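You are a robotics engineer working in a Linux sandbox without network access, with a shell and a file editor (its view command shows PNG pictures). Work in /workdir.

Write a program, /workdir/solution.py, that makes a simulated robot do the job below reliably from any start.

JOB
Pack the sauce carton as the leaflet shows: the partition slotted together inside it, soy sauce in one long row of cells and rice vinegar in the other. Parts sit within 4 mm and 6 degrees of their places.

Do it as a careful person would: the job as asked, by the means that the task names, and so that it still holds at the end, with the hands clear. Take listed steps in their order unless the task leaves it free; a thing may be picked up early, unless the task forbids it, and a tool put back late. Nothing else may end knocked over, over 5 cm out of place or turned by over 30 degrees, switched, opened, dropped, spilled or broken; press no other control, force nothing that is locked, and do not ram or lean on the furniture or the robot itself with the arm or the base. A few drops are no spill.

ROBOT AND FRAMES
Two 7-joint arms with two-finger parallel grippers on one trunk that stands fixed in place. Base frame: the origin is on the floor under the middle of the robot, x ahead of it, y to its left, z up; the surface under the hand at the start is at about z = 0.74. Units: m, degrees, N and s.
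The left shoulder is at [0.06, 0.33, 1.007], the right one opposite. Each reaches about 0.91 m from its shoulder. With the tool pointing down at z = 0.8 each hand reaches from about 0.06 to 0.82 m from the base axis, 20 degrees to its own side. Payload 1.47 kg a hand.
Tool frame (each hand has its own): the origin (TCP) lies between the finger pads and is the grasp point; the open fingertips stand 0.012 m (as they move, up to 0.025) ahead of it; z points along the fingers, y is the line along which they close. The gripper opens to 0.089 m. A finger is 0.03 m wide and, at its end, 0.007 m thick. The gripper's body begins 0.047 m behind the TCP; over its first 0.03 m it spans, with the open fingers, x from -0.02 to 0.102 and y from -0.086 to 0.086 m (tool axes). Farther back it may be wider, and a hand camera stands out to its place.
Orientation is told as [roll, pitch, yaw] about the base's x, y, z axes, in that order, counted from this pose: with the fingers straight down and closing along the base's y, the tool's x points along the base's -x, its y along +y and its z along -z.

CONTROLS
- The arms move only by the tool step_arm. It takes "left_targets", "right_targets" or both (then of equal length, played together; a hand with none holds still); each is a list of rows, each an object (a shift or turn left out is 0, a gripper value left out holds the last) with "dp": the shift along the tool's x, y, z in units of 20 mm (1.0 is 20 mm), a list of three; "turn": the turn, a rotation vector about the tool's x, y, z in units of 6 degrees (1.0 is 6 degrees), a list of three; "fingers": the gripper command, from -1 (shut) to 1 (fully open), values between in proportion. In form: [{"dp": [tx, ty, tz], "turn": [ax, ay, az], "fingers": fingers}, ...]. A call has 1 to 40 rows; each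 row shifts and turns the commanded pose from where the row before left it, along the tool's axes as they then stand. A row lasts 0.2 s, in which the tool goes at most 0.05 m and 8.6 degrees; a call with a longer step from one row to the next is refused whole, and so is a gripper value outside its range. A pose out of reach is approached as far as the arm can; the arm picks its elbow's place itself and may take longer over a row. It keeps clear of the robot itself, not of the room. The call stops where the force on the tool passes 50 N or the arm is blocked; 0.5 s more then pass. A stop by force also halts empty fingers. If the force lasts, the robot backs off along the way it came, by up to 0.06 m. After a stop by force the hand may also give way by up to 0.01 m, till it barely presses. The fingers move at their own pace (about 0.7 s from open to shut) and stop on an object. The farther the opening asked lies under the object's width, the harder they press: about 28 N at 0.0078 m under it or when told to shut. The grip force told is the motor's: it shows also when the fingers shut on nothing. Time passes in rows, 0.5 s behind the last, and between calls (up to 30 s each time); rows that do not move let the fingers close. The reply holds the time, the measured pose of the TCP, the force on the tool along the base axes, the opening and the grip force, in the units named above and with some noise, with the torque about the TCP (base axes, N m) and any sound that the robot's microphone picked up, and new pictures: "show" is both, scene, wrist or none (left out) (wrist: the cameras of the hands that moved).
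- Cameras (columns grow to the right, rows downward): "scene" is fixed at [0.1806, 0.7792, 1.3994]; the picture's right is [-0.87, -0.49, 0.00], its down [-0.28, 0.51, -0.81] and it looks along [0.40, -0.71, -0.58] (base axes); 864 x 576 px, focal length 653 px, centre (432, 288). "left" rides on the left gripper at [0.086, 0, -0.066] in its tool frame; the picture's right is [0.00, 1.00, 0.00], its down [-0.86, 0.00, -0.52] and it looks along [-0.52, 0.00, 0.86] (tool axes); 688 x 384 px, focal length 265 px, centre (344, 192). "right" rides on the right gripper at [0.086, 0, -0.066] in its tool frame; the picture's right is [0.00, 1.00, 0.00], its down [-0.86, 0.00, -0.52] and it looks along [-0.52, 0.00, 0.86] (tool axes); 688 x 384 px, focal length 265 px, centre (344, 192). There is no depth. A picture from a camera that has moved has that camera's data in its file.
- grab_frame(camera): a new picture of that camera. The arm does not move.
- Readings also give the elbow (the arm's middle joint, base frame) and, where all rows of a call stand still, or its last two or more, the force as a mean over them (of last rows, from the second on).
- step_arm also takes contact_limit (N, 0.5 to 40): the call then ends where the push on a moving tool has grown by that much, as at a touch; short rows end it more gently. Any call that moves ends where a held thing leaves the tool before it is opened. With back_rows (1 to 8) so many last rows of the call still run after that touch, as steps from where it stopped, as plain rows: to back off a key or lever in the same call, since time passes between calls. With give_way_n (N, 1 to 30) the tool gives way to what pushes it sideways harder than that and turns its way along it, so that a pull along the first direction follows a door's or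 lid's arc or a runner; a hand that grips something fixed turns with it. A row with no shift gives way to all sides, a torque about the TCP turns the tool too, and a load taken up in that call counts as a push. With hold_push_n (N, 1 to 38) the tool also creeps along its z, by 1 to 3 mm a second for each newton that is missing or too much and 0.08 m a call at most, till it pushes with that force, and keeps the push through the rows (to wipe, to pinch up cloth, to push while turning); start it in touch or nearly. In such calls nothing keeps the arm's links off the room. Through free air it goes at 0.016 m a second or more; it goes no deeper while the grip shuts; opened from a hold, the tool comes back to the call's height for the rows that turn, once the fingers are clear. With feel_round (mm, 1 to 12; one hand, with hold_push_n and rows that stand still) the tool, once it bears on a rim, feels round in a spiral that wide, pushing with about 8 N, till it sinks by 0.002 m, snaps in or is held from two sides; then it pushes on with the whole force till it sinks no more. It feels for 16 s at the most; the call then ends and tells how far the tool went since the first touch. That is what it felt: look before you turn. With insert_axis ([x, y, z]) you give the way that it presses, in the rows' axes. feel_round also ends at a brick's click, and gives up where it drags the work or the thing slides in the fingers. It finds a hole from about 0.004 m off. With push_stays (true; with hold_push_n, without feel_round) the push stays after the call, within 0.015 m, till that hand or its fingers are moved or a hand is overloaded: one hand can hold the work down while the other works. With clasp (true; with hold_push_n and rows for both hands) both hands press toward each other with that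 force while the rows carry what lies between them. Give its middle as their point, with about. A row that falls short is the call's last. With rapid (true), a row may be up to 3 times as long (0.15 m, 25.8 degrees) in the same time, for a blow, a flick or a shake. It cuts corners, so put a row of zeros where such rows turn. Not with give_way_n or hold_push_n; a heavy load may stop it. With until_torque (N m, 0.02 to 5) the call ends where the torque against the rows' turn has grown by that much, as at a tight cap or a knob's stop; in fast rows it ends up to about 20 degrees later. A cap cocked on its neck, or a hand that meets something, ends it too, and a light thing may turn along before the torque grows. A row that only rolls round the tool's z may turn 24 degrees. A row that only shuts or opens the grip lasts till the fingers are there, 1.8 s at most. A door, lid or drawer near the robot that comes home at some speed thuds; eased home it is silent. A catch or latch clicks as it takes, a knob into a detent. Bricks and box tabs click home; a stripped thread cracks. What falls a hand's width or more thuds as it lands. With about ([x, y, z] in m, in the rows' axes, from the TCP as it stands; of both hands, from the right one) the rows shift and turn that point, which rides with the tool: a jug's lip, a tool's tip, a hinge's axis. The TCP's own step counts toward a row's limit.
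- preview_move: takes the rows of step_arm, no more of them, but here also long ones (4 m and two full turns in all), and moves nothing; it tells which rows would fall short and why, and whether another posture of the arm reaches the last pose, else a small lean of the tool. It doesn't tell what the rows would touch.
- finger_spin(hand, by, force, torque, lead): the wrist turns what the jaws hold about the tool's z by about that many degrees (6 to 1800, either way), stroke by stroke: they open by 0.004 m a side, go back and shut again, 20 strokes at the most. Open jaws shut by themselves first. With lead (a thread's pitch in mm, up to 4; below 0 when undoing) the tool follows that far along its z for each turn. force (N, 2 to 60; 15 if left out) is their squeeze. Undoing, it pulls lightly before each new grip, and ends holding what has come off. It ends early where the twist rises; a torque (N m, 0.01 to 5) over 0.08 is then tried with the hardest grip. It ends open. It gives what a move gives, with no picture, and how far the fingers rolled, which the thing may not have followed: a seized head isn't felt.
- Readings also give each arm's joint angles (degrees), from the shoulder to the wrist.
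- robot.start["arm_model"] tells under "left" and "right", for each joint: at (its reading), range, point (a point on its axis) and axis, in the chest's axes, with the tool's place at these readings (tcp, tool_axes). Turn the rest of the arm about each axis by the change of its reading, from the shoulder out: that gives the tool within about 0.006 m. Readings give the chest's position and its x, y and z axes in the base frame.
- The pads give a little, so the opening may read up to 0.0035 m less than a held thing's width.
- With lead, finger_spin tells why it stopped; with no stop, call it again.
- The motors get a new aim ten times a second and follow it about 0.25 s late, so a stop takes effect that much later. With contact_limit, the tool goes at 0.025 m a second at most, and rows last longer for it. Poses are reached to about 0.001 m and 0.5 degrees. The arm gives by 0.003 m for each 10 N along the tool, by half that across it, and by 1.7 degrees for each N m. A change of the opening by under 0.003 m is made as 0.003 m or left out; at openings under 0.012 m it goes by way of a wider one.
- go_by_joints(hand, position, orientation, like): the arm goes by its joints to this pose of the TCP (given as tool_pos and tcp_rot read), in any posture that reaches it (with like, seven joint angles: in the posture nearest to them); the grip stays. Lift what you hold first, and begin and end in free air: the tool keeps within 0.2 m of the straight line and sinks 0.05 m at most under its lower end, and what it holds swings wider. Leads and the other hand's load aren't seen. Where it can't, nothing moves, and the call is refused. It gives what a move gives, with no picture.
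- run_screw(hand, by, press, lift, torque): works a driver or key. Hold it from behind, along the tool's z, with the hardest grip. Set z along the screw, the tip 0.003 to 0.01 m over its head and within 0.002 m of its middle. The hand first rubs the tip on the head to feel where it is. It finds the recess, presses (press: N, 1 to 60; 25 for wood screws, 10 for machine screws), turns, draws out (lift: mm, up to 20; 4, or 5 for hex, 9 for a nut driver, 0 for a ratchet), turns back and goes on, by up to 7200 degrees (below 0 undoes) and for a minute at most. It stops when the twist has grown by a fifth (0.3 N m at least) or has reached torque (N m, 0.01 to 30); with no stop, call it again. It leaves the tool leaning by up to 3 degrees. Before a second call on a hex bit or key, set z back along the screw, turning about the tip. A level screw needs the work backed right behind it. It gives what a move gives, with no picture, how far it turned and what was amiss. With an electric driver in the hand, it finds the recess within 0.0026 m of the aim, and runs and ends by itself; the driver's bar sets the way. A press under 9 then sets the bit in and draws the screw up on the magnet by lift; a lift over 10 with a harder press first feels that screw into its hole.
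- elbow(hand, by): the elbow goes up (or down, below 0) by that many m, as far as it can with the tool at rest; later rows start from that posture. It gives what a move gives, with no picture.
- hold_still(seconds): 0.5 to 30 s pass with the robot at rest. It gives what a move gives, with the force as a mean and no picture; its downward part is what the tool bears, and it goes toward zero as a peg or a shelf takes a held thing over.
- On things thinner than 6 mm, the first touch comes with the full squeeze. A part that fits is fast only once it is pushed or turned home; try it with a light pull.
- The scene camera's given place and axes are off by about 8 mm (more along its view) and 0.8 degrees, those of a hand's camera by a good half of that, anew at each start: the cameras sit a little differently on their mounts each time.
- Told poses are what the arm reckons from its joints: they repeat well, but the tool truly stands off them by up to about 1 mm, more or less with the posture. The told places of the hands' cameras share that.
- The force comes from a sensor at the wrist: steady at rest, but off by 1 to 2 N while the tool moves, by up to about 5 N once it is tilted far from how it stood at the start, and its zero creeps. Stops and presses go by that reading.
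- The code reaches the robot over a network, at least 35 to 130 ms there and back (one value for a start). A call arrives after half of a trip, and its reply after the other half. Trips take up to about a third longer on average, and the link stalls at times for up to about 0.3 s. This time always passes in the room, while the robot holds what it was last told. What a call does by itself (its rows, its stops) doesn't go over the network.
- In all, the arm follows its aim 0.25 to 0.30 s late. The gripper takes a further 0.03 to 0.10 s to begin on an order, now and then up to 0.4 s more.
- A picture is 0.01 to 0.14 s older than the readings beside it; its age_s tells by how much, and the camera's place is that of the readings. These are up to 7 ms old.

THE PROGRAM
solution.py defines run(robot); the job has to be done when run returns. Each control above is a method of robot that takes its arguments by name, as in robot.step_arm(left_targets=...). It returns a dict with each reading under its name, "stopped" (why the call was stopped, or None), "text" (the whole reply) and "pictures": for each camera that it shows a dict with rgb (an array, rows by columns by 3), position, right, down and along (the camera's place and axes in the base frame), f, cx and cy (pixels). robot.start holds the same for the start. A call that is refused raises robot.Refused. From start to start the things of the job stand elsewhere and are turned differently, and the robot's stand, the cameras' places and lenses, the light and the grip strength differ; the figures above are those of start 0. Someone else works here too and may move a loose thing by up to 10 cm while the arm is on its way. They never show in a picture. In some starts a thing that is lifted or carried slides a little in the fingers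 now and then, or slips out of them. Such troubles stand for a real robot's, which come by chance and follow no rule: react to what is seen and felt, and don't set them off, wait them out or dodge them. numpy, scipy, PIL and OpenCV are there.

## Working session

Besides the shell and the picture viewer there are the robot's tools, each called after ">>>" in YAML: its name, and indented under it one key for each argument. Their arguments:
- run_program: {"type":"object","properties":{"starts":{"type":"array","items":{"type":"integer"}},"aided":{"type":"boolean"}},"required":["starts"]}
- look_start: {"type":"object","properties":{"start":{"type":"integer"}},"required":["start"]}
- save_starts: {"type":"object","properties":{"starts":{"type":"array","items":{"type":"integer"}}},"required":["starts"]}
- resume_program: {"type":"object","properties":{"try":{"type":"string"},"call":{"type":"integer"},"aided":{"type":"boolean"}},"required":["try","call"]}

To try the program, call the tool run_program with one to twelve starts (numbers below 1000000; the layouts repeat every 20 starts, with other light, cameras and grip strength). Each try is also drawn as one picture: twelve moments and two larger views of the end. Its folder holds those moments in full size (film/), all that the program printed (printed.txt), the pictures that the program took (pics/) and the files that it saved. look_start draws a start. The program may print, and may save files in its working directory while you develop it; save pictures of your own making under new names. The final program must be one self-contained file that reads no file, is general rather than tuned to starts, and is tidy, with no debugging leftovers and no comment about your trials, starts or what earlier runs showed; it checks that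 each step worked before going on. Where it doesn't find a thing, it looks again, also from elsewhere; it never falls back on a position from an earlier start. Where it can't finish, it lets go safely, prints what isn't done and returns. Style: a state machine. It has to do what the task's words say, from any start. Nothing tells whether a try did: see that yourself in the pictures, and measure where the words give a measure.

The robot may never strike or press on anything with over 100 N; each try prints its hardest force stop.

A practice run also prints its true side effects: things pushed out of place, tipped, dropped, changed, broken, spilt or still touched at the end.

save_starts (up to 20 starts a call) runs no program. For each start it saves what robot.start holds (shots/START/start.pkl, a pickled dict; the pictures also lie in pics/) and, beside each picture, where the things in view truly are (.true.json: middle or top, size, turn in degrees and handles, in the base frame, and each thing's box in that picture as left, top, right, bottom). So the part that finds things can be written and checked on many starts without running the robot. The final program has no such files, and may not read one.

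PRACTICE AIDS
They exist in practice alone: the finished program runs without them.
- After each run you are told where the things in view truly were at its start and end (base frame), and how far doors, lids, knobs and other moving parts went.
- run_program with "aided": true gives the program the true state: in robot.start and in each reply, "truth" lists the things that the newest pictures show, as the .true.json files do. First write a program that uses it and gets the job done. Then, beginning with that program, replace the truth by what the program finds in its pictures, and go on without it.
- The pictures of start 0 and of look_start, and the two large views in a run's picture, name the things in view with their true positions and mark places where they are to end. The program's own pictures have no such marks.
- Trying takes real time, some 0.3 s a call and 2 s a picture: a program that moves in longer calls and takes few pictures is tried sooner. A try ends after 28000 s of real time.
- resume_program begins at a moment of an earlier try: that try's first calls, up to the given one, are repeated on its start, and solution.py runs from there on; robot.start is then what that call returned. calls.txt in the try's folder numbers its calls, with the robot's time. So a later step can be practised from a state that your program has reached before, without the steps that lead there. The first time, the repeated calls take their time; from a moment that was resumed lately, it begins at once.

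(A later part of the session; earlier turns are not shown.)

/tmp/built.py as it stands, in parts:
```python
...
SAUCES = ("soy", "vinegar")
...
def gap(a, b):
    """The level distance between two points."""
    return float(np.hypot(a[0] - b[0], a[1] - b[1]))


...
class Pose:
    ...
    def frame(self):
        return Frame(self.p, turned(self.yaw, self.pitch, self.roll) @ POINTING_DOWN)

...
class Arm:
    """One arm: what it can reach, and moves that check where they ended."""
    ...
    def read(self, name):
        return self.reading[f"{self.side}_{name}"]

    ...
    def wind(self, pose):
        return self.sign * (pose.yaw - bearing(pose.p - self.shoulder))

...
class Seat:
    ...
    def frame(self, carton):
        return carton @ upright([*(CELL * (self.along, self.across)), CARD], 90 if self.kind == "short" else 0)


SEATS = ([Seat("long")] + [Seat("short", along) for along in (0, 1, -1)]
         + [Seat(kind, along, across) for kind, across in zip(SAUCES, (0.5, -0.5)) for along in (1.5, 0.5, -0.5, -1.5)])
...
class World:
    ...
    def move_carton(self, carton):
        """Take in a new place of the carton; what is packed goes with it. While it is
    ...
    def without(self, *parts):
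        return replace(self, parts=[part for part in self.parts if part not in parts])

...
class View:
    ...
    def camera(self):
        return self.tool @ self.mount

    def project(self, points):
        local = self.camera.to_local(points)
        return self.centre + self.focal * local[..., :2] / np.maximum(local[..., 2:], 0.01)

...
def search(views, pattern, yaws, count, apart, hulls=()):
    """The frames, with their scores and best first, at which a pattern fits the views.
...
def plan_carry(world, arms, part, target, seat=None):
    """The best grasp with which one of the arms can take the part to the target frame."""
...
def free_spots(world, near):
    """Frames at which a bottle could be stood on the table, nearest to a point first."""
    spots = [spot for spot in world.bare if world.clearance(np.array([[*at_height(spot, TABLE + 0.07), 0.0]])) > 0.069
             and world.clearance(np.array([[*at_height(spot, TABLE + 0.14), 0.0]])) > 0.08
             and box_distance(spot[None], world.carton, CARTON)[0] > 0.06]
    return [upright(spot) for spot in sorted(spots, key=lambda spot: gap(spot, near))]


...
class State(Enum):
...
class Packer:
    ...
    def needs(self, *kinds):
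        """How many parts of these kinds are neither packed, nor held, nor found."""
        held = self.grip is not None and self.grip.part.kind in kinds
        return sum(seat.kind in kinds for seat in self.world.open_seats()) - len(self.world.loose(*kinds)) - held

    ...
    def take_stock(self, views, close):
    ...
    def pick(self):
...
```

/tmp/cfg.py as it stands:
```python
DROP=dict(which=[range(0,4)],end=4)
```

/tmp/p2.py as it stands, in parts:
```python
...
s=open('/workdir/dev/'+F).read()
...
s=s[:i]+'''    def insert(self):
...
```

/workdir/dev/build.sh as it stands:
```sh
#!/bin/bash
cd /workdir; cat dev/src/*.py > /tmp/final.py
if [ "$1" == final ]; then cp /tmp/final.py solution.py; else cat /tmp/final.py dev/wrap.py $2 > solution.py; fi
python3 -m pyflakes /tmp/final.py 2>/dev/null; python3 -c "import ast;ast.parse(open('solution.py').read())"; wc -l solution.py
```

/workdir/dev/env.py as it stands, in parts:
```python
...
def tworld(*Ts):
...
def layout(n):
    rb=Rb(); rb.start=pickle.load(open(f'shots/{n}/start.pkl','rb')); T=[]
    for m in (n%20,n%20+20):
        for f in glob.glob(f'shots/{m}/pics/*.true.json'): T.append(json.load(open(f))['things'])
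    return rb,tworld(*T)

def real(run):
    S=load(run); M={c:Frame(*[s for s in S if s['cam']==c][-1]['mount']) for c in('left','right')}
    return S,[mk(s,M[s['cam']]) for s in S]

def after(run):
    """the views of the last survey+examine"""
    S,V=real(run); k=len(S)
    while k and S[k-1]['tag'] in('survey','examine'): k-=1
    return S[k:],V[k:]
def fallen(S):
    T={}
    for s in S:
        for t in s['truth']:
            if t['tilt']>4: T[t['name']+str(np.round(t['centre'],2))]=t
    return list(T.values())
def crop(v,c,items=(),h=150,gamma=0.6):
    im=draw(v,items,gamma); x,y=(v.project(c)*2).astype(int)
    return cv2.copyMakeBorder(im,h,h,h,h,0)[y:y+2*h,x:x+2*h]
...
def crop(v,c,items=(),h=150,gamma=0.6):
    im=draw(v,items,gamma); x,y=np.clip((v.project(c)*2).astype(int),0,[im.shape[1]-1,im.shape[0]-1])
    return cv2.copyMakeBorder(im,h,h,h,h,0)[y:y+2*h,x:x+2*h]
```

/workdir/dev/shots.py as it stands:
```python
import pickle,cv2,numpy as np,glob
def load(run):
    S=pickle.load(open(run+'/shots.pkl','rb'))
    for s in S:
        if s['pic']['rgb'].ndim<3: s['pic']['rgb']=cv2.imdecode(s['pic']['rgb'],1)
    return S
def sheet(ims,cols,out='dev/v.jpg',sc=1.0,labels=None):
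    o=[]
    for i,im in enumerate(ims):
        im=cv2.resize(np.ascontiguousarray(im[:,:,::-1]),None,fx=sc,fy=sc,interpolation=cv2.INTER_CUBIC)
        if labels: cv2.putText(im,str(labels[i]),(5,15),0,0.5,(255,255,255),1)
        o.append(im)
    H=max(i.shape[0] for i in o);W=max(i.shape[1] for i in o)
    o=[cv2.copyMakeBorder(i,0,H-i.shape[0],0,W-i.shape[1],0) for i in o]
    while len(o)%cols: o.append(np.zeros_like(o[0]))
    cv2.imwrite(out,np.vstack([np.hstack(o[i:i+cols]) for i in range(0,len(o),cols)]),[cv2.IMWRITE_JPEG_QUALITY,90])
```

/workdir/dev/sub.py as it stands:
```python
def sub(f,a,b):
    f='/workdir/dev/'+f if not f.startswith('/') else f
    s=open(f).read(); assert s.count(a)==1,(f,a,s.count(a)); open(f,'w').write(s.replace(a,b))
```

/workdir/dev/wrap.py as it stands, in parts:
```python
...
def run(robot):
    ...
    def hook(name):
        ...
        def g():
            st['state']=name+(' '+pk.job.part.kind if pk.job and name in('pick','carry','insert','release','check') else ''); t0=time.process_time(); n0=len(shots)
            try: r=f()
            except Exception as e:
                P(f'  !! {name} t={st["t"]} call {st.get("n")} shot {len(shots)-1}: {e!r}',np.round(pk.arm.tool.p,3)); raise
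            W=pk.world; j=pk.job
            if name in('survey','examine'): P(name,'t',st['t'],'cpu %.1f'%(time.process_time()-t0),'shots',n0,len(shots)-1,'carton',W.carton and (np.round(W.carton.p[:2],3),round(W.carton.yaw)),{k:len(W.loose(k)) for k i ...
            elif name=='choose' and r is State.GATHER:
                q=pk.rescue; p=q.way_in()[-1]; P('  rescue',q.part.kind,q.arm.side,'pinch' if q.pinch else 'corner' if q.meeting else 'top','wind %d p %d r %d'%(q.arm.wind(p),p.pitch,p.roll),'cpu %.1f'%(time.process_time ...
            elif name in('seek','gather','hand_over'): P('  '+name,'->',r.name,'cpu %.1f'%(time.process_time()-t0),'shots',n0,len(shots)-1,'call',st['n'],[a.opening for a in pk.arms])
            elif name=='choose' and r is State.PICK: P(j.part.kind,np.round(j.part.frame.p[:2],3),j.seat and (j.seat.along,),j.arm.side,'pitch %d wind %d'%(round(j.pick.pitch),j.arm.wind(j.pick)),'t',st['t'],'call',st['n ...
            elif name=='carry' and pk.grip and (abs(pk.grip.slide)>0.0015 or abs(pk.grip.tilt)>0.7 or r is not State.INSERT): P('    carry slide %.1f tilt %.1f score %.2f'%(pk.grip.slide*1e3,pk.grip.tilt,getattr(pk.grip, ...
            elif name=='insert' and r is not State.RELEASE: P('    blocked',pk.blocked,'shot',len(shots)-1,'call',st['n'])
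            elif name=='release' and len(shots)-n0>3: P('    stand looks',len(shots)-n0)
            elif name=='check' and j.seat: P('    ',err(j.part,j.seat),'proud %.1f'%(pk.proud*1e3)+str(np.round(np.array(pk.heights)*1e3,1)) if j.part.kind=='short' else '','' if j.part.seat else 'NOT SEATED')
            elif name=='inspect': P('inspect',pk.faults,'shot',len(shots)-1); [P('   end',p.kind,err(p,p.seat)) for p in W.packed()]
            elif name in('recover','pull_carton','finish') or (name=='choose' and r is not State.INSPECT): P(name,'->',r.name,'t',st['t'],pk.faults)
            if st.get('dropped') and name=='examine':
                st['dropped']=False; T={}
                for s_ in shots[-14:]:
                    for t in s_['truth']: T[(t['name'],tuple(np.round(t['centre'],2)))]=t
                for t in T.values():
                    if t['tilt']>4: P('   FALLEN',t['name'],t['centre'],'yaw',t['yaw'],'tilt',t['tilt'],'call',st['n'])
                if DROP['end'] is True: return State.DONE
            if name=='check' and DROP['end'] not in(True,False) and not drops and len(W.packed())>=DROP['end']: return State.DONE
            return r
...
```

View /workdir/dev/v.jpg

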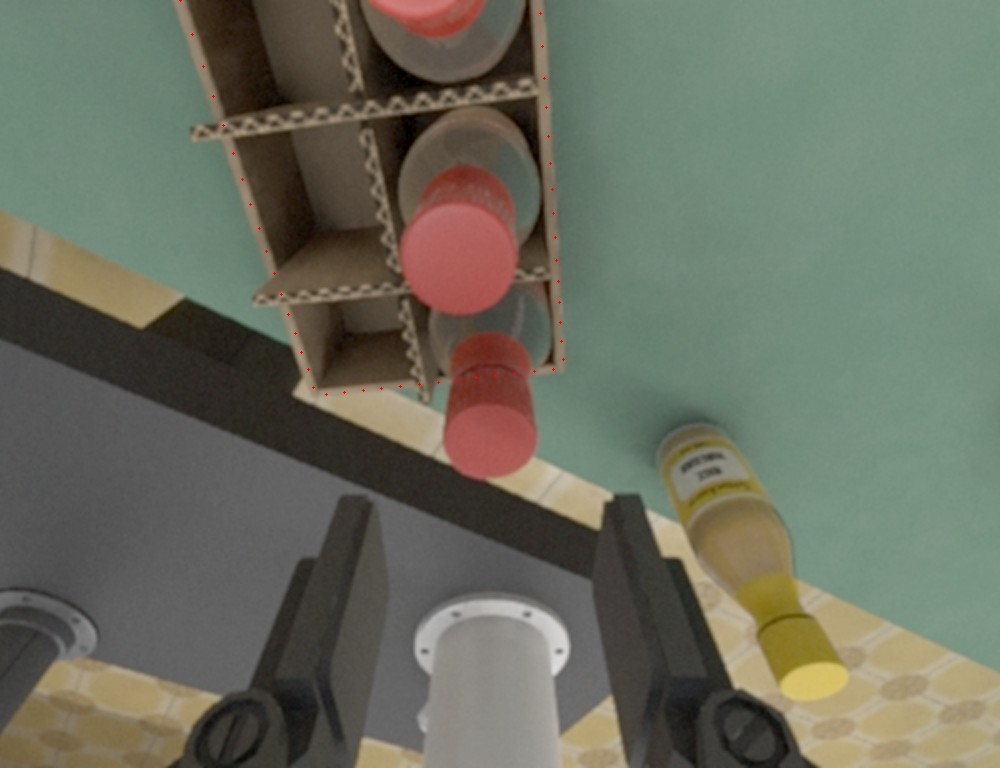

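```bash
cd /workdir; cat > /tmp/t15.py <<'E'
exec(open('/workdir/dev/env.py').read())
ims=[]
S,V=real('runs/023_start120'); c=np.array([0.573,-0.093,0.817])
vs=sorted(V[58:87],key=lambda v:np.linalg.norm(v.project(c)-v.centre))[:3]; ims+=[crop(v,c,h=200) for v in vs]
S,V=real('runs/023_start121')
for c in ([0.668,-0.09,0.764],[0.467,-0.1,0.764]):
    c=np.array(c); vs=sorted(V[82:93],key=lambda v:np.linalg.norm(v.project(c)-v.centre))[:2]; ims+=[crop(v,c,h=200) for v in vs]
sheet(ims,4)
E
python3 /tmp/t15.py
```

```text
(no output)
```

View /workdir/dev/v.jpg

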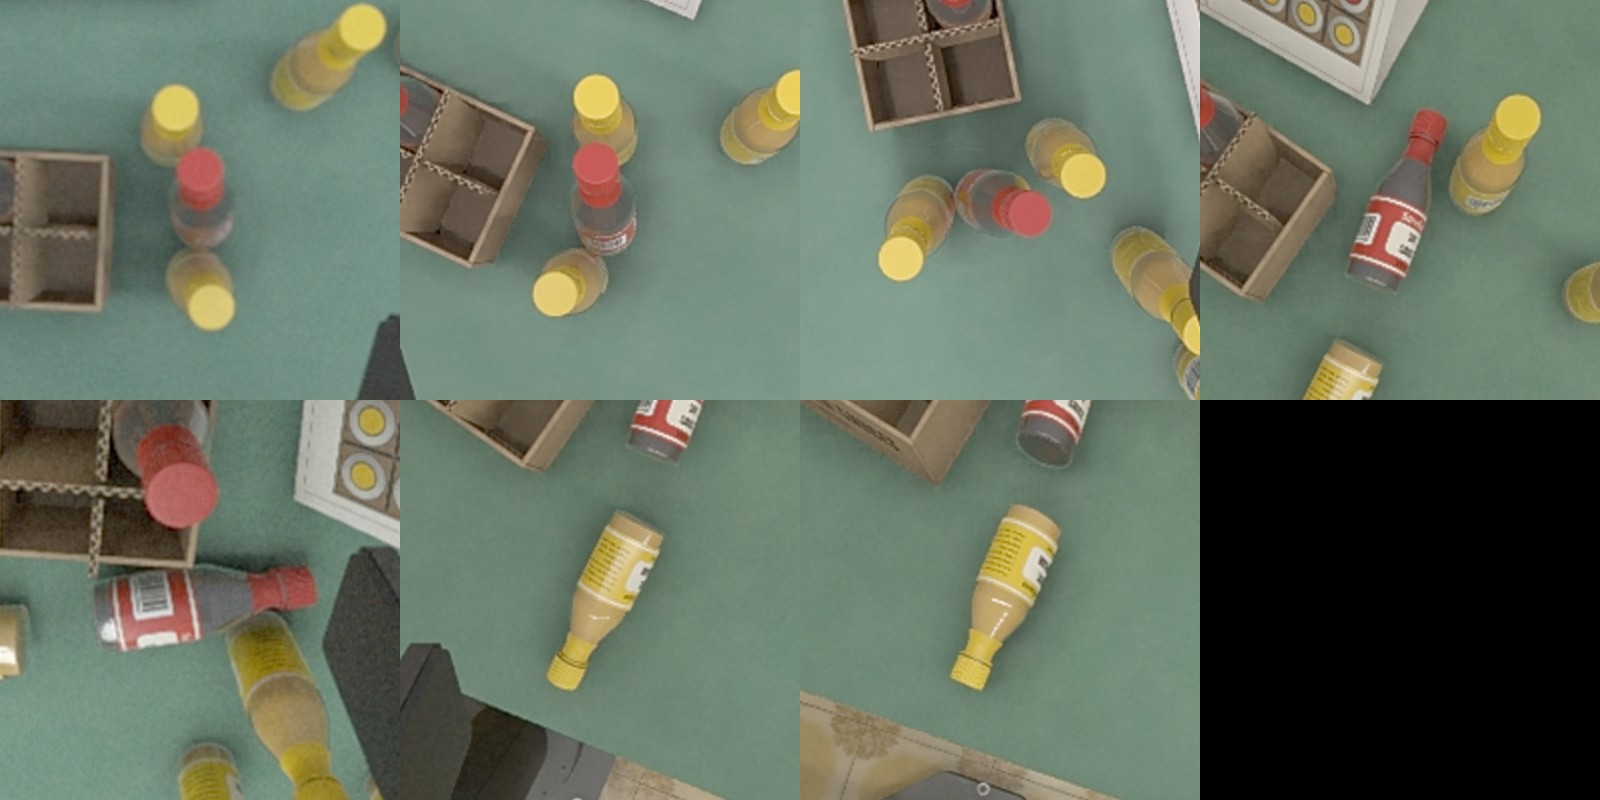

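```bash
cd /workdir/runs; python3 - <<'E'
import glob,re,os
n=0;full=0
for d in sorted(glob.glob('0*_start*')):
    f=d+'/log.txt'
    if not os.path.exists(f): continue
    L=open(f).read().split('\n')
    if not any(l.startswith('survey') for l in L): continue
    n+=1; picks=sum(bool(re.match(r'(long|short|soy|vinegar) \[',l)) for l in L); full+=picks; last=''
    for i,l in enumerate(L):
        m=re.match(r'(long|short|soy|vinegar) \[',l)
        if m: last=m.group(1)
        if '!!' in l and ('left the tool' in l or 'slipped' in l):
            nxt=[x for x in L[i:i+6] if x.startswith('examine')]
            print(d,last,l.split()[1],re.search(r'row \d+',l) and re.search(r'row \d+',l).group(0),l[l.rfind('['):],nxt and nxt[0][nxt[0].find('{'):][:90])
print(n,full)
E
```

```text
018_start78 short carry row 19 [0.574 0.102 1.005] {'long': 0, 'short': 0, 'soy': 4, 'vinegar': 4} packed 3 lying 0 leaflet True -> CHOOSE
019_start71 short carry row 4 [0.61  0.315 0.902] {'long': 0, 'short': 1, 'soy': 4, 'vinegar': 4} packed 3 lying 0 leaflet True -> CHOOSE
022_start71 vinegar carry row 15 [ 0.445 -0.069  1.028] {'long': 0, 'short': 0, 'soy': 0, 'vinegar': 2} packed 10 lying 0 leaflet True -> CHOOSE
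022_start73 short carry row 11 [0.557 0.177 0.971] {'long': 0, 'short': 0, 'soy': 4, 'vinegar': 4} packed 3 lying 0 leaflet True -> CHOOSE
024_start126 long pick row 6 [0.541 0.362 0.882] {'long': 1, 'short': 3, 'soy': 4, 'vinegar': 4} packed 0 lying 0 leaflet True -> CHOOSE
024_start130 long pick row 6 [0.423 0.388 0.881] {'long': 1, 'short': 3, 'soy': 4, 'vinegar': 4} packed 0 lying 0 leaflet True -> CHOOSE
031_start126 short hand_over row 13 [0.441 0.125 1.026] {'long': 0, 'short': 2, 'soy': 4, 'vinegar': 4} packed 1 lying 0 leaflet True -> CHOOSE
032_start144 soy pick row 6 [ 0.609 -0.134  0.931] {'long': 0, 'short': 0, 'soy': 3, 'vinegar': 4} packed 5 lying 0 leaflet True -> CHOOSE
032_start144 vinegar pick row 6 [0.702 0.023 0.931] {'long': 0, 'short': 0, 'soy': 0, 'vinegar': 4} packed 8 lying 0 leaflet True -> CHOOSE
032_start150 vinegar carry row 14 [0.391 0.019 1.03 ] {'long': 0, 'short': 0, 'soy': 0, 'vinegar': 2} packed 10 lying 0 leaflet True -> CHOOSE
65 549
```

```bash
cd /workdir; python3 - <<'E'
exec(open('/workdir/dev/sub.py').read())
import os; os.chdir('/workdir/dev')
sub('wrap.py',"                if DROP['end'] is True: return State.DONE\n","                if DROP['end'] is True or DROP['end']=='fallen' and any(t['tilt']>4 for t in T.values()): return State.DONE\n")
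sub('wrap.py',"DROP['end'] not in(True,False) and","DROP['end'] not in(True,False,'fallen') and")
E
echo "DROP=dict(which=[[k] for k in range(4,12)],end='fallen')
print=lambda *a,**k: __builtins__['print'](*a,**k) if k or 'on purpose' not in str(a) else None" > /tmp/cfg.py; sed -i "s/^print=lambda.*/import builtins\nprint=lambda *a,**k: builtins.print(*a,**k) if k or 'on purpose' not in str(a) else None/" /tmp/cfg.py; cat /tmp/cfg.py; dev/build.sh x /tmp/cfg.py
```

```text
DROP=dict(which=[[k] for k in range(4,12)],end='fallen')
import builtins
print=lambda *a,**k: builtins.print(*a,**k) if k or 'on purpose' not in str(a) else None
2275 solution.py
```

>>> run_program:
  starts: [152,153,154,155,156,157,158,159,160,163]
  aided: true

```text
start 152: the program ran to its end; ended at 789 s after 442 calls; force stops 0; side effects: sauce vinegar was dropped, not set down; sauce soy was dropped, not set down; sauce soy was dropped, not set down; sauce soy was dropped, not set down; picture: runs/033_start152/film.png
truly, at the start (base frame, m): open sauce carton middle [0.57, -0.098, 0.773], turned -94.0 degrees; long partition strip middle [0.642, 0.208, 0.795], turned -95.0 degrees; short partition strip middle [0.577, 0.155, 0.795], turned -95.0 degrees; short partition strip middle [0.711, 0.26, 0.795], turned -95.0 degrees; short partition strip middle [0.532, 0.276, 0.795], turned -95.0 degrees; soy sauce bottle middle [0.576, -0.305, 0.815], turned 51.0 degrees; soy sauce bottle middle [0.735, -0.335, 0.815], turned -155.0 degrees; soy sauce bottle middle [0.442, 0.01, 0.815], turned 157.0 degrees; rice vinegar bottle middle [0.693, -0.106, 0.815], turned 54.0 degrees; rice vinegar bottle middle [0.483, -0.485, 0.815], turned -18.0 degrees; rice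 vinegar bottle middle [0.454, -0.172, 0.815], turned -19.0 degrees; rice vinegar bottle middle [0.581, -0.506, 0.815], turned 38.0 degrees; strip holder middle [0.617, 0.21, 0.753], turned -95.0 degrees
truly, at the end (base frame, m): open sauce carton middle [0.571, -0.095, 0.773], turned -94.0 degrees; long partition strip middle [0.571, -0.096, 0.789], turned -95.0 degrees; short partition strip middle [0.571, -0.096, 0.789], turned -4.0 degrees; short partition strip middle [0.576, -0.041, 0.789], turned -177.0 degrees; short partition strip middle [0.567, -0.152, 0.789], turned 176.0 degrees; soy sauce bottle middle [0.6, -0.069, 0.819], turned 69.0 degrees; soy sauce bottle middle [0.592, -0.184, 0.819], turned -11.0 degrees; soy sauce bottle middle [0.597, -0.126, 0.819], turned -128.0 degrees; soy sauce bottle middle [0.605, -0.013, 0.819], turned 149.0 degrees; rice vinegar bottle middle [0.536, 0.115, 0.79], turned 137.0 degrees; rice vinegar bottle middle [0.483, -0.485, 0.815], turned -18.0 degrees; rice vinegar bottle middle [0.454, -0.172, 0.815], turned -19.0 degrees; rice vinegar bottle middle [0.581, -0.506, 0.815], turned 38.0 degrees; strip holder middle [0.617, 0.21, 0.753], turned -95.0 degrees; leaflet middle [0.892, -0.191, 0.873], turned -93.0 degrees

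start 153: the program ran to its end; ended at 835 s after 493 calls; force stops 0; side effects: none; picture: runs/033_start153/film.png
truly, at the start (base frame, m): open sauce carton middle [0.43, -0.005, 0.773], turned -98.0 degrees; long partition strip middle [0.63, 0.266, 0.795], turned -92.0 degrees; short partition strip middle [0.569, 0.21, 0.795], turned -92.0 degrees; short partition strip middle [0.697, 0.322, 0.795], turned -92.0 degrees; short partition strip middle [0.517, 0.328, 0.795], turned -92.0 degrees; soy sauce bottle middle [0.713, -0.472, 0.815], turned 129.0 degrees; soy sauce bottle middle [0.514, -0.402, 0.815], turned -48.0 degrees; soy sauce bottle middle [0.433, -0.382, 0.815], turned 84.0 degrees; soy sauce bottle middle [0.563, 0.017, 0.815], turned 49.0 degrees; rice vinegar bottle middle [0.593, -0.127, 0.815], turned 146.0 degrees; rice vinegar bottle middle [0.604, -0.549, 0.815], turned 55.0 degrees; rice vinegar bottle middle [0.694, -0.235, 0.815], turned 81.0 degrees; rice vinegar bottle middle [0.654, -0.312, 0.815], turned 140.0 degrees; strip holder middle [0.605, 0.267, 0.753], turned -92.0 degrees
truly, at the end (base frame, m): open sauce carton middle [0.429, -0.005, 0.773], turned -98.0 degrees; long partition strip middle [0.429, -0.006, 0.789], turned 82.0 degrees; short partition strip middle [0.429, -0.006, 0.789], turned -8.0 degrees; short partition strip middle [0.438, 0.05, 0.789], turned 172.0 degrees; short partition strip middle [0.421, -0.061, 0.789], turned 171.0 degrees; soy sauce bottle middle [0.528, -0.336, 0.764], turned -179.0 degrees; soy sauce bottle middle [0.452, -0.037, 0.819], turned -6.0 degrees; soy sauce bottle middle [0.461, 0.018, 0.819], turned 141.0 degrees; soy sauce bottle middle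 [0.469, 0.075, 0.819], turned 55.0 degrees; rice vinegar bottle middle [0.593, -0.127, 0.815], turned 146.0 degrees; rice vinegar bottle middle [0.604, -0.549, 0.815], turned 55.0 degrees; rice vinegar bottle middle [0.694, -0.235, 0.815], turned 81.0 degrees; rice vinegar bottle middle [0.654, -0.312, 0.815], turned 140.0 degrees; strip holder middle [0.605, 0.267, 0.753], turned -92.0 degrees
CARRY: the right arm did not get to its pose: stopped in row 4 (right hand): the held thing left the tool; the commanded pose is now the measured one

start 154: the program ran to its end; ended at 444 s after 250 calls; force stops 0; side effects: none; picture: runs/033_start154/film.png
truly, at the start (base frame, m): open sauce carton middle [0.393, 0.047, 0.773], turned -8.0 degrees; long partition strip middle [0.55, 0.304, 0.795], turned -93.0 degrees; short partition strip middle [0.487, 0.249, 0.795], turned -93.0 degrees; short partition strip middle [0.617, 0.359, 0.795], turned -93.0 degrees; short partition strip middle [0.437, 0.367, 0.795], turned -93.0 degrees; soy sauce bottle middle [0.528, -0.141, 0.815], turned -56.0 degrees; soy sauce bottle middle [0.504, -0.386, 0.815], turned -163.0 degrees; soy sauce bottle middle [0.599, -0.286, 0.815], turned 124.0 degrees; soy sauce bottle middle [0.354, -0.428, 0.815], turned -8.0 degrees; rice vinegar bottle middle [0.514, -0.479, 0.815], turned -53.0 degrees; rice vinegar bottle middle [0.435, -0.293, 0.815], turned -61.0 degrees; rice vinegar bottle middle [0.308, -0.137, 0.815], turned -174.0 degrees; rice vinegar bottle middle [0.563, 0.001, 0.815], turned 1.0 degrees; strip holder middle [0.525, 0.305, 0.753], turned -93.0 degrees
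truly, at the end (base frame, m): open sauce carton middle [0.392, 0.047, 0.773], turned -8.0 degrees; long partition strip middle [0.391, 0.048, 0.789], turned 173.0 degrees; short partition strip middle [0.391, 0.048, 0.789], turned -97.0 degrees; short partition strip middle [0.335, 0.055, 0.789], turned 83.0 degrees; short partition strip middle [0.446, 0.042, 0.789], turned 73.0 degrees; soy sauce bottle middle [0.479, 0.064, 0.819], turned -45.0 degrees; soy sauce bottle middle [0.504, -0.386, 0.815], turned -163.0 degrees; soy sauce bottle middle [0.442, -0.043, 0.81], turned 159.0 degrees; soy sauce bottle middle [0.354, -0.428, 0.815], turned -8.0 degrees; rice vinegar bottle middle [0.514, -0.479, 0.815], turned -53.0 degrees; rice vinegar bottle middle [0.435, -0.293, 0.815], turned -61.0 degrees; rice vinegar bottle middle [0.308, -0.137, 0.815], turned -174.0 degrees; rice vinegar bottle middle [0.563, 0.001, 0.815], turned 1.0 degrees; strip holder middle [0.524, 0.305, 0.753], turned -93.0 degrees; leaflet middle [0.799, -0.005, 0.873], turned -98.0 degrees

start 155: the program ran to its end; ended at 409 s after 235 calls; force stops 0; side effects: none; picture: runs/033_start155/film.png
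truly, at the start (base frame, m): open sauce carton middle [0.607, 0.004, 0.773], turned 87.0 degrees; long partition strip middle [0.62, 0.35, 0.795], turned -117.0 degrees; short partition strip middle [0.541, 0.326, 0.795], turned -117.0 degrees; short partition strip middle [0.705, 0.372, 0.795], turned -117.0 degrees; short partition strip middle [0.544, 0.454, 0.795], turned -117.0 degrees; soy sauce bottle middle [0.627, -0.166, 0.815], turned 94.0 degrees; soy sauce bottle middle [0.498, -0.273, 0.815], turned -68.0 degrees; soy sauce bottle middle [0.681, -0.406, 0.815], turned -156.0 degrees; soy sauce bottle middle [0.672, -0.288, 0.815], turned 78.0 degrees; rice vinegar bottle middle [0.797, -0.094, 0.815], turned 86.0 degrees; rice vinegar bottle middle [0.49, -0.145, 0.815], turned 148.0 degrees; rice vinegar bottle middle [0.483, -0.372, 0.815], turned -100.0 degrees; rice vinegar bottle middle [0.433, -0.001, 0.815], turned -173.0 degrees; strip holder middle [0.598, 0.362, 0.753], turned -117.0 degrees
truly, at the end (base frame, m): open sauce carton middle [0.607, 0.005, 0.773], turned 87.0 degrees; long partition strip middle [0.606, 0.005, 0.79], turned 89.0 degrees; short partition strip middle [0.606, 0.005, 0.789], turned 169.0 degrees; short partition strip middle [0.605, -0.051, 0.789], turned 177.0 degrees; short partition strip middle [0.607, 0.061, 0.789], turned -166.0 degrees; soy sauce bottle middle [0.827, 0.034, 0.763], turned 178.0 degrees; soy sauce bottle middle [0.498, -0.273, 0.815], turned -68.0 degrees; soy sauce bottle middle [0.681, -0.406, 0.815], turned -156.0 degrees; soy sauce bottle middle [0.672, -0.288, 0.815], turned 78.0 degrees; rice vinegar bottle middle [0.797, -0.094, 0.815], turned 86.0 degrees; rice vinegar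 bottle middle [0.49, -0.145, 0.815], turned 148.0 degrees; rice vinegar bottle middle [0.483, -0.372, 0.815], turned -100.0 degrees; rice vinegar bottle middle [0.433, -0.001, 0.815], turned -173.0 degrees; leaflet middle [0.94, 0.005, 0.873], turned -90.0 degrees; strip holder middle [0.598, 0.362, 0.753], turned -117.0 degrees

start 156: the program ran to its end; ended at 470 s after 270 calls; force stops 0; side effects: none; picture: runs/033_start156/film.png
truly, at the start (base frame, m): open sauce carton middle [0.381, 0.016, 0.773], turned -149.0 degrees; long partition strip middle [0.384, 0.306, 0.795], turned -97.0 degrees; short partition strip middle [0.456, 0.355, 0.795], turned -97.0 degrees; short partition strip middle [0.278, 0.378, 0.795], turned -97.0 degrees; soy sauce bottle middle [0.32, -0.276, 0.815], turned -179.0 degrees; soy sauce bottle middle [0.266, -0.419, 0.815], turned 108.0 degrees; soy sauce bottle middle [0.279, -0.194, 0.815], turned -14.0 degrees; soy sauce bottle middle [0.43, -0.419, 0.815], turned -19.0 degrees; rice vinegar bottle middle [0.436, -0.175, 0.815], turned -118.0 degrees; rice vinegar bottle middle [0.558, -0.081, 0.815], turned 89.0 degrees; rice vinegar bottle middle [0.411, -0.294, 0.815], turned -66.0 degrees; rice vinegar bottle middle [0.526, -0.153, 0.815], turned -26.0 degrees; strip holder middle [0.36, 0.309, 0.753], turned -97.0 degrees; leaflet middle [0.752, -0.02, 0.873], turned -83.0 degrees
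truly, at the end (base frame, m): open sauce carton middle [0.38, 0.015, 0.773], turned -149.0 degrees; long partition strip middle [0.381, 0.016, 0.789], turned -148.0 degrees; short partition strip middle [0.381, 0.016, 0.789], turned -58.0 degrees; short partition strip middle [0.333, -0.014, 0.789], turned 121.0 degrees; short partition strip middle [0.429, 0.045, 0.789], turned -58.0 degrees; soy sauce bottle middle [0.473, -0.129, 0.764], turned -150.0 degrees; soy sauce bottle middle [0.266, -0.419, 0.815], turned 108.0 degrees; soy sauce bottle middle [0.466, 0.035, 0.819], turned -3.0 degrees; soy sauce bottle middle [0.43, -0.419, 0.815], turned -19.0 degrees; rice vinegar bottle middle [0.438, -0.186, 0.815], turned -147.0 degrees; rice vinegar bottle middle [0.558, -0.081, 0.815], turned 89.0 degrees; rice vinegar bottle middle [0.411, -0.294, 0.815], turned -66.0 degrees; rice vinegar bottle middle [0.527, -0.152, 0.815], turned -25.0 degrees; strip holder middle [0.36, 0.309, 0.753], turned -97.0 degrees; leaflet middle [0.752, -0.02, 0.873], turned -83.0 degrees

start 157: the program ran to its end; ended at 772 s after 424 calls; force stops 0; side effects: none; picture: runs/033_start157/film.png
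truly, at the start (base frame, m): open sauce carton middle [0.535, 0.081, 0.773], turned -156.0 degrees; long partition strip middle [0.618, 0.376, 0.795], turned -87.0 degrees; short partition strip middle [0.562, 0.314, 0.795], turned -87.0 degrees; short partition strip middle [0.679, 0.438, 0.795], turned -87.0 degrees; short partition strip middle [0.5, 0.427, 0.795], turned -87.0 degrees; soy sauce bottle middle [0.576, -0.077, 0.815], turned 173.0 degrees; soy sauce bottle middle [0.719, -0.044, 0.815], turned -120.0 degrees; soy sauce bottle middle [0.485, -0.298, 0.815], turned -30.0 degrees; soy sauce bottle middle [0.682, -0.278, 0.815], turned -102.0 degrees; rice vinegar bottle middle [0.49, -0.105, 0.815], turned -142.0 degrees; rice vinegar bottle middle [0.588, -0.178, 0.815], turned 178.0 degrees; rice vinegar bottle middle [0.395, -0.2, 0.815], turned -168.0 degrees; rice vinegar bottle middle [0.49, -0.384, 0.815], turned 179.0 degrees; strip holder middle [0.593, 0.374, 0.753], turned -87.0 degrees
truly, at the end (base frame, m): open sauce carton middle [0.533, 0.081, 0.773], turned -157.0 degrees; long partition strip middle [0.532, 0.081, 0.789], turned -157.0 degrees; short partition strip middle [0.532, 0.081, 0.789], turned -65.0 degrees; short partition strip middle [0.583, 0.102, 0.789], turned 116.0 degrees; short partition strip middle [0.481, 0.059, 0.789], turned 111.0 degrees; soy sauce bottle middle [0.622, 0.088, 0.819], turned -175.0 degrees; soy sauce bottle middle [0.57, 0.066, 0.819], turned -105.0 degrees; soy sauce bottle middle [0.519, 0.043, 0.819], turned 6.0 degrees; soy sauce bottle middle [0.465, 0.022, 0.819], turned -65.0 degrees; rice vinegar bottle middle [0.587, -0.134, 0.763], turned -82.0 degrees; rice vinegar bottle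 middle [0.588, -0.181, 0.815], turned 178.0 degrees; rice vinegar bottle middle [0.395, -0.2, 0.815], turned -168.0 degrees; rice vinegar bottle middle [0.49, -0.384, 0.815], turned 179.0 degrees; strip holder middle [0.593, 0.374, 0.753], turned -87.0 degrees; leaflet middle [0.897, 0.063, 0.873], turned -87.0 degrees

start 158: the program ran to its end; ended at 1086 s after 561 calls; force stops 0; side effects: sauce soy was dropped, not set down; sauce vinegar was dropped, not set down; sauce soy was dropped, not set down; picture: runs/033_start158/film.png
truly, at the start (base frame, m): open sauce carton middle [0.684, -0.082, 0.773], turned 4.0 degrees; long partition strip middle [0.672, 0.374, 0.795], turned -93.0 degrees; short partition strip middle [0.609, 0.319, 0.795], turned -93.0 degrees; short partition strip middle [0.74, 0.429, 0.795], turned -93.0 degrees; short partition strip middle [0.56, 0.438, 0.795], turned -93.0 degrees; soy sauce bottle middle [0.623, -0.457, 0.815], turned 87.0 degrees; soy sauce bottle middle [0.71, -0.193, 0.815], turned 86.0 degrees; soy sauce bottle middle [0.471, -0.032, 0.815], turned -63.0 degrees; soy sauce bottle middle [0.61, 0.089, 0.815], turned -72.0 degrees; rice vinegar bottle middle [0.669, -0.333, 0.815], turned 71.0 degrees; rice vinegar bottle middle [0.511, 0.048, 0.815], turned -155.0 degrees; rice vinegar bottle middle [0.613, -0.242, 0.815], turned -154.0 degrees; rice vinegar bottle middle [0.741, 0.113, 0.815], turned 109.0 degrees; strip holder middle [0.647, 0.376, 0.753], turned -93.0 degrees
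truly, at the end (base frame, m): open sauce carton middle [0.658, -0.01, 0.773], turned 2.0 degrees; long partition strip middle [0.658, -0.011, 0.789], turned -178.0 degrees; short partition strip middle [0.658, -0.011, 0.789], turned 92.0 degrees; short partition strip middle [0.714, -0.01, 0.789], turned 92.0 degrees; short partition strip middle [0.602, -0.013, 0.789], turned 91.0 degrees; soy sauce bottle middle [0.573, 0.017, 0.819], turned 128.0 degrees; soy sauce bottle middle [0.629, 0.018, 0.819], turned 107.0 degrees; soy sauce bottle middle [0.686, 0.02, 0.819], turned -67.0 degrees; soy sauce bottle middle [0.74, 0.022, 0.819], turned -83.0 degrees; rice vinegar bottle middle [0.669, -0.333, 0.815], turned 71.0 degrees; rice vinegar bottle middle [0.511, 0.048, 0.815], turned -155.0 degrees; rice vinegar bottle middle [0.613, -0.242, 0.815], turned -154.0 degrees; rice vinegar bottle middle [0.696, 0.156, 0.764], turned -171.0 degrees; leaflet middle [0.932, 0.006, 0.873], turned -86.0 degrees; strip holder middle [0.647, 0.376, 0.753], turned -93.0 degrees

start 159: the program ran to its end; ended at 788 s after 436 calls; force stops 0; side effects: sauce soy was dropped, not set down; sauce vinegar was dropped, not set down; sauce soy was dropped, not set down; picture: runs/033_start159/film.png
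truly, at the start (base frame, m): open sauce carton middle [0.351, 0.032, 0.773], turned 122.0 degrees; long partition strip middle [0.379, 0.424, 0.795], turned -86.0 degrees; short partition strip middle [0.323, 0.362, 0.795], turned -86.0 degrees; short partition strip middle [0.44, 0.486, 0.795], turned -86.0 degrees; short partition strip middle [0.261, 0.474, 0.795], turned -86.0 degrees; soy sauce bottle middle [0.347, -0.21, 0.815], turned -51.0 degrees; soy sauce bottle middle [0.252, -0.193, 0.815], turned -167.0 degrees; soy sauce bottle middle [0.457, -0.212, 0.815], turned 57.0 degrees; soy sauce bottle middle [0.518, -0.031, 0.815], turned 148.0 degrees; rice vinegar bottle middle [0.663, -0.14, 0.815], turned -172.0 degrees; rice vinegar bottle middle [0.28, -0.31, 0.815], turned 54.0 degrees; rice vinegar bottle middle [0.421, -0.303, 0.815], turned -10.0 degrees; rice vinegar bottle middle [0.549, 0.152, 0.815], turned -80.0 degrees; strip holder middle [0.354, 0.422, 0.753], turned -86.0 degrees; leaflet middle [0.743, 0.162, 0.873], turned -98.0 degrees
truly, at the end (base frame, m): open sauce carton middle [0.35, 0.033, 0.773], turned 122.0 degrees; long partition strip middle [0.349, 0.033, 0.789], turned 123.0 degrees; short partition strip middle [0.349, 0.033, 0.789], turned -150.0 degrees; short partition strip middle [0.319, 0.08, 0.789], turned -154.0 degrees; short partition strip middle [0.38, -0.014, 0.789], turned -148.0 degrees; soy sauce bottle middle [0.357, 0.069, 0.819], turned -28.0 degrees; soy sauce bottle middle [0.388, 0.025, 0.819], turned -166.0 degrees; soy sauce bottle middle [0.416, -0.023, 0.819], turned 86.0 degrees; soy sauce bottle middle [0.326, 0.117, 0.819], turned 172.0 degrees; rice vinegar bottle middle [0.663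, -0.14, 0.815], turned -172.0 degrees; rice vinegar bottle middle [0.28, -0.31, 0.815], turned 54.0 degrees; rice vinegar bottle middle [0.421, -0.303, 0.815], turned -10.0 degrees; rice vinegar bottle middle [0.405, 0.246, 0.763], turned -120.0 degrees; leaflet middle [0.743, 0.162, 0.873], turned -98.0 degrees

start 160: the program ran to its end; ended at 367 s after 199 calls; force stops 0; side effects: none; picture: runs/033_start160/film.png
truly, at the start (base frame, m): open sauce carton middle [0.552, 0.093, 0.773], turned -92.0 degrees; long partition strip middle [0.558, 0.373, 0.795], turned -84.0 degrees; short partition strip middle [0.504, 0.309, 0.795], turned -84.0 degrees; short partition strip middle [0.616, 0.437, 0.795], turned -84.0 degrees; short partition strip middle [0.437, 0.419, 0.795], turned -84.0 degrees; soy sauce bottle middle [0.683, 0.085, 0.815], turned 11.0 degrees; soy sauce bottle middle [0.597, -0.27, 0.815], turned 43.0 degrees; soy sauce bottle middle [0.388, -0.099, 0.815], turned -134.0 degrees; soy sauce bottle middle [0.428, 0.098, 0.815], turned -21.0 degrees; rice vinegar bottle middle [0.677, -0.181, 0.815], turned 83.0 degrees; rice vinegar bottle middle [0.51, -0.094, 0.815], turned 28.0 degrees; rice vinegar bottle middle [0.709, -0.288, 0.815], turned -13.0 degrees; rice vinegar bottle middle [0.627, -0.071, 0.815], turned 166.0 degrees; strip holder middle [0.533, 0.37, 0.753], turned -84.0 degrees; leaflet middle [0.848, 0.112, 0.873], turned -90.0 degrees
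truly, at the end (base frame, m): open sauce carton middle [0.551, 0.094, 0.773], turned -91.0 degrees; long partition strip middle [0.551, 0.093, 0.789], turned 89.0 degrees; short partition strip middle [0.551, 0.094, 0.789], turned -1.0 degrees; short partition strip middle [0.552, 0.149, 0.789], turned 180.0 degrees; short partition strip middle [0.551, 0.038, 0.789], turned 179.0 degrees; soy sauce bottle middle [0.683, 0.085, 0.815], turned 11.0 degrees; soy sauce bottle middle [0.597, -0.27, 0.815], turned 43.0 degrees; soy sauce bottle middle [0.388, -0.099, 0.815], turned -134.0 degrees; soy sauce bottle middle [0.655, 0.19, 0.799], turned -124.0 degrees; rice vinegar bottle middle [0.677, -0.181, 0.815], turned 83.0 degrees; rice vinegar bottle middle [0.51, -0.094, 0.815], turned 28.0 degrees; rice vinegar bottle middle [0.709, -0.288, 0.815], turned -13.0 degrees; rice vinegar bottle middle [0.627, -0.071, 0.815], turned 166.0 degrees; leaflet middle [0.848, 0.112, 0.873], turned -90.0 degrees; strip holder middle [0.533, 0.37, 0.753], turned -84.0 degrees

start 163: the program ran to its end; ended at 325 s after 192 calls; force stops 0; side effects: none; picture: runs/033_start163/film.png
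truly, at the start (base frame, m): open sauce carton middle [0.593, 0.008, 0.773], turned -100.0 degrees; long partition strip middle [0.56, 0.354, 0.795], turned -67.0 degrees; short partition strip middle [0.527, 0.277, 0.795], turned -67.0 degrees; short partition strip middle [0.597, 0.432, 0.795], turned -67.0 degrees; short partition strip middle [0.431, 0.363, 0.795], turned -67.0 degrees; soy sauce bottle middle [0.396, -0.247, 0.815], turned 0.0 degrees; soy sauce bottle middle [0.764, -0.321, 0.815], turned 154.0 degrees; soy sauce bottle middle [0.465, -0.124, 0.815], turned 106.0 degrees; soy sauce bottle middle [0.446, -0.33, 0.815], turned -109.0 degrees; rice vinegar bottle middle [0.71, -0.464, 0.815], turned -9.0 degrees; rice vinegar bottle middle [0.402, 0.004, 0.815], turned -128.0 degrees; rice vinegar bottle middle [0.6, -0.214, 0.815], turned -173.0 degrees; rice vinegar bottle middle [0.451, -0.489, 0.815], turned -136.0 degrees; strip holder middle [0.537, 0.344, 0.753], turned -67.0 degrees; leaflet middle [0.861, 0.123, 0.873], turned -84.0 degrees
truly, at the end (base frame, m): open sauce carton middle [0.594, 0.01, 0.773], turned -99.0 degrees; long partition strip middle [0.594, 0.011, 0.789], turned -99.0 degrees; short partition strip middle [0.594, 0.011, 0.789], turned -10.0 degrees; short partition strip middle [0.603, 0.065, 0.789], turned -9.0 degrees; short partition strip middle [0.585, -0.045, 0.789], turned -12.0 degrees; soy sauce bottle middle [0.396, -0.247, 0.815], turned 0.0 degrees; soy sauce bottle middle [0.764, -0.321, 0.815], turned 154.0 degrees; soy sauce bottle middle [0.409, -0.08, 0.764], turned 81.0 degrees; soy sauce bottle middle [0.446, -0.33, 0.815], turned -109.0 degrees; rice vinegar bottle middle [0.71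, -0.464, 0.815], turned -9.0 degrees; rice vinegar bottle middle [0.402, 0.006, 0.815], turned -128.0 degrees; rice vinegar bottle middle [0.6, -0.214, 0.815], turned -173.0 degrees; rice vinegar bottle middle [0.451, -0.489, 0.815], turned -136.0 degrees; leaflet middle [0.861, 0.123, 0.873], turned -84.0 degrees; strip holder middle [0.537, 0.344, 0.753], turned -67.0 degrees
```

```bash
cd /workdir; for d in runs/033_*; do echo "== $d $(grep -c DROP $d/log.txt) drops"; grep -E 'DROP|FALLEN|blocked|NOT SEATED|Error|!! [a-z_]* .*(left the|met|free|put)' $d/log.txt | cut -c1-130; grep '^examine' $d/log.txt | tail -1 | sed 's/.*{/{/' ; done
```

```text
== runs/033_start152 5 drops
   DROP soy row 3 [ 0.541 -0.003  1.029] call 155
   DROP soy row 1 [ 0.582 -0.266  1.03 ] call 216
   DROP soy row 6 [ 0.598 -0.126  1.03 ] call 277
   DROP soy row 10 [ 0.595 -0.181  1.03 ] call 337
   DROP vinegar row 8 [ 0.55  -0.01   1.035] call 413
   FALLEN rice vinegar bottle [0.536, 0.115, 0.79] yaw 137.0 tilt 90 call 442
{'long': 0, 'short': 0, 'soy': 0, 'vinegar': 3} packed 8 lying 0 leaflet True -> CHOOSE
== runs/033_start153 4 drops
   DROP soy row 3 [0.47  0.075 1.03 ] call 173
   DROP soy row 1 [ 0.436 -0.346  1.03 ] call 235
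  !! carry t=477.1 call 274 shot 77: Setback('the right arm did not get to its pose: stopped in row 4 (right hand): the held thing
   DROP soy row 3 [ 0.496 -0.293  1.031] call 410
   DROP soy row 8 [ 0.512 -0.235  1.032] call 467
   FALLEN soy sauce bottle [0.528, -0.336, 0.764] yaw -179.0 tilt 90 call 493
{'long': 0, 'short': 0, 'soy': 1, 'vinegar': 4} packed 7 lying 1 leaflet True -> CHOOSE
== runs/033_start154 2 drops
   DROP soy row 4 [ 0.495 -0.006  1.029] call 160
   DROP soy row 11 [0.432 0.039 1.03 ] call 220
   FALLEN soy sauce bottle [0.442, -0.043, 0.81] yaw 159.0 tilt 41 call 250
{'long': 0, 'short': 0, 'soy': 2, 'vinegar': 4} packed 5 lying 0 leaflet True -> CHOOSE
== runs/033_start155 1 drops
   DROP soy row 7 [0.641 0.087 1.03 ] call 206
   FALLEN soy sauce bottle [0.827, 0.034, 0.763] yaw 178.0 tilt 90 call 235
{'long': 0, 'short': 0, 'soy': 4, 'vinegar': 4} packed 4 lying 1 leaflet True -> CHOOSE
== runs/033_start156 2 drops
   DROP soy row 3 [ 0.35  -0.108  1.03 ] call 183
   DROP soy row 9 [0.419 0.005 1.029] call 243
   FALLEN soy sauce bottle [0.473, -0.129, 0.764] yaw -150.0 tilt 90 call 270
{'long': 0, 'short': 0, 'soy': 2, 'vinegar': 4} packed 5 lying 0 leaflet True -> CHOOSE
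== runs/033_start157 5 drops
   DROP soy row 1 [ 0.584 -0.044  1.028] call 159
   DROP soy row 3 [ 0.62  -0.022  1.029] call 219
   DROP soy row 2 [ 0.459 -0.225  1.03 ] call 278
   DROP soy row 11 [0.465 0.02  1.075] call 338
   DROP vinegar row 8 [0.598 0.14  1.07 ] call 396
   FALLEN rice vinegar bottle [0.587, -0.134, 0.763] yaw -82.0 tilt 90 call 424
{'long': 0, 'short': 0, 'soy': 0, 'vinegar': 4} packed 8 lying 1 leaflet True -> CHOOSE
== runs/033_start158 5 drops
   DROP soy row 1 [0.643 0.071 1.03 ] call 288
   DROP soy row 4 [0.613 0.002 1.03 ] call 350
   DROP soy row 1 [ 0.696 -0.159  1.01 ] call 411
   DROP soy row 11 [ 0.55  -0.09   1.029] call 470
   DROP vinegar row 5 [ 0.729 -0.013  1.076] call 531
   FALLEN rice vinegar bottle [0.696, 0.156, 0.764] yaw -171.0 tilt 90 call 561
{'long': 0, 'short': 0, 'soy': 0, 'vinegar': 4} packed 8 lying 1 leaflet True -> CHOOSE
== runs/033_start159 5 drops
   DROP soy row 1 [ 0.492 -0.01   1.029] call 160
   DROP soy row 4 [ 0.353 -0.07   1.028] call 220
   DROP soy row 6 [ 0.369 -0.006  1.029] call 284
   DROP soy row 1 [ 0.449 -0.175  1.03 ] call 345
   DROP vinegar row 9 [0.282 0.09  1.035] call 405
   FALLEN rice vinegar bottle [0.405, 0.246, 0.763] yaw -120.0 tilt 90 call 436
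{'long': 0, 'short': 0, 'soy': 0, 'vinegar': 4} packed 8 lying 1 leaflet True -> CHOOSE
== runs/033_start160 1 drops
   DROP soy row 6 [0.582 0.178 1.03 ] call 170
   FALLEN soy sauce bottle [0.655, 0.19, 0.799] yaw -124.0 tilt 131 call 199
{'long': 0, 'short': 0, 'soy': 3, 'vinegar': 4} packed 4 lying 0 leaflet True -> CHOOSE
== runs/033_start163 1 drops
   DROP soy row 5 [0.586 0.028 1.029] call 163
   FALLEN soy sauce bottle [0.409, -0.08, 0.764] yaw 81.0 tilt 90 call 192
{'long': 0, 'short': 0, 'soy': 4, 'vinegar': 4} packed 4 lying 1 leaflet True -> CHOOSE
```

```bash
cd /workdir; cat >> dev/env.py <<'E'
BOT=['runs/023_start120','runs/023_start121']+[f'runs/033_start{n}' for n in (152,153,154,155,156,157,158,159,160,163)]
def bottle_state(run):
    """Packer with the world as the program would have it before take_stock, the views and the fallen truths"""
    S,V=after(run); k=max(i for i in range(len(S)) if i==0 or S[i]['tag']=='survey' and S[i-1]['tag']=='examine'); S,V=S[k:],V[k:]
    T=[t for s in S for t in s['truth']]; W=tworld([t for t in T if t['tilt']<=4]); c=W.carton; W.parts,parts=[],W.parts; W.move_carton(c)
    for p in parts:
        for seat in SEATS:
            if seat.kind==p.kind and gap(seat.frame(W.carton).p,p.frame.p)<0.007: p.seat=seat; W.parts.append(p)
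    pk=Packer.__new__(Packer); rb,_=layout(0); pk.arms=[Arm(rb,'left'),Arm(rb,'right')]; pk.world=W; pk.grip=None; pk.rounds=1; pk.rescue=None
    return pk,V,[v for s,v in zip(S,V) if s['tag']=='examine'],fallen(S)
E
cat > /tmp/t16.py <<'E'
exec(open('/workdir/dev/env.py').read())
out={}
for run in BOT:
    pk,V,close,F=bottle_state(run); pk.take_stock(V,close); W=pk.world; t0=time.time()
    print(run[-3:],[(t['centre'],t['tilt']) for t in F],'needs',pk.needs(*SAUCES),end=' ')
    for p in W.parts:
        if p.is_lying:
            W2=replace(W,parts=[q for q in W.parts if q is p or q.seat or q.kind!=p.kind or True]); 
            spots=free_spots(W.without(p),p.frame.p)[:60:2]
            plan=next(filter(None,(plan_carry(W,pk.arms[::-1],p,s) for s in spots)),None)
            print('| lying',np.round(p.middle,3),plan and (plan.arm.side,round(plan.pick.pitch),round(plan.arm.wind(plan.pick))),'%.1fs'%(time.time()-t0),end=' ')
    print(); out[run]=W
pickle.dump(out,open('/tmp/botworlds.pkl','wb'))
E
python3 /tmp/t16.py
```

```text
120 [([0.573, -0.093, 0.817], 15)] needs 1 
121 [([0.668, -0.09, 0.764], 90), ([0.467, -0.1, 0.764], 90)] needs 0 | lying [ 0.671 -0.088  0.764] None 0.4s | lying [ 0.465 -0.096  0.764] ('right', 40, 209) 0.7s 
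152 [([0.536, 0.115, 0.79], 90)] needs 1 
153 [([0.528, -0.336, 0.764], 90)] needs 0 | lying [ 0.524 -0.339  0.764] ('right', 40, 85) 0.3s 
154 [([0.442, -0.043, 0.81], 41)] needs 1 
155 [([0.827, 0.034, 0.763], 90)] needs 0 | lying [0.824 0.035 0.764] None 0.3s 
156 [([0.473, -0.129, 0.764], 90)] needs 1 
157 [([0.587, -0.134, 0.763], 90)] needs 0 | lying [ 0.585 -0.132  0.764] None 0.6s 
158 [([0.696, 0.156, 0.764], 90)] needs 0 | lying [0.696 0.157 0.764] ('left', -15, 298) 0.3s 
159 [([0.405, 0.246, 0.763], 90)] needs 0 | lying [0.403 0.246 0.764] ('right', 40, 268) 0.3s 
160 [([0.655, 0.19, 0.799], 131)] needs 1 
163 [([0.409, -0.08, 0.764], 90)] needs 0 | lying [ 0.409 -0.076  0.764] None 0.8s 
```

```bash
cd /workdir; cat > /tmp/t17.py <<'E'
exec(open('/workdir/dev/env.py').read())
ims=[];lab=[]
for run in BOT[2:]:
    pk,V,close,F=bottle_state(run); c=np.array(F[0]['centre'])
    vs=sorted(V,key=lambda v:np.linalg.norm(v.project(c)-v.centre+[0,40])+300*np.linalg.norm(v.camera.p-c))[:1]; ims+=[crop(v,c,h=160) for v in vs]; lab+=[run[-3:]]
sheet(ims,5,labels=lab)
E
python3 /tmp/t17.py
```

```text
(no output)
```

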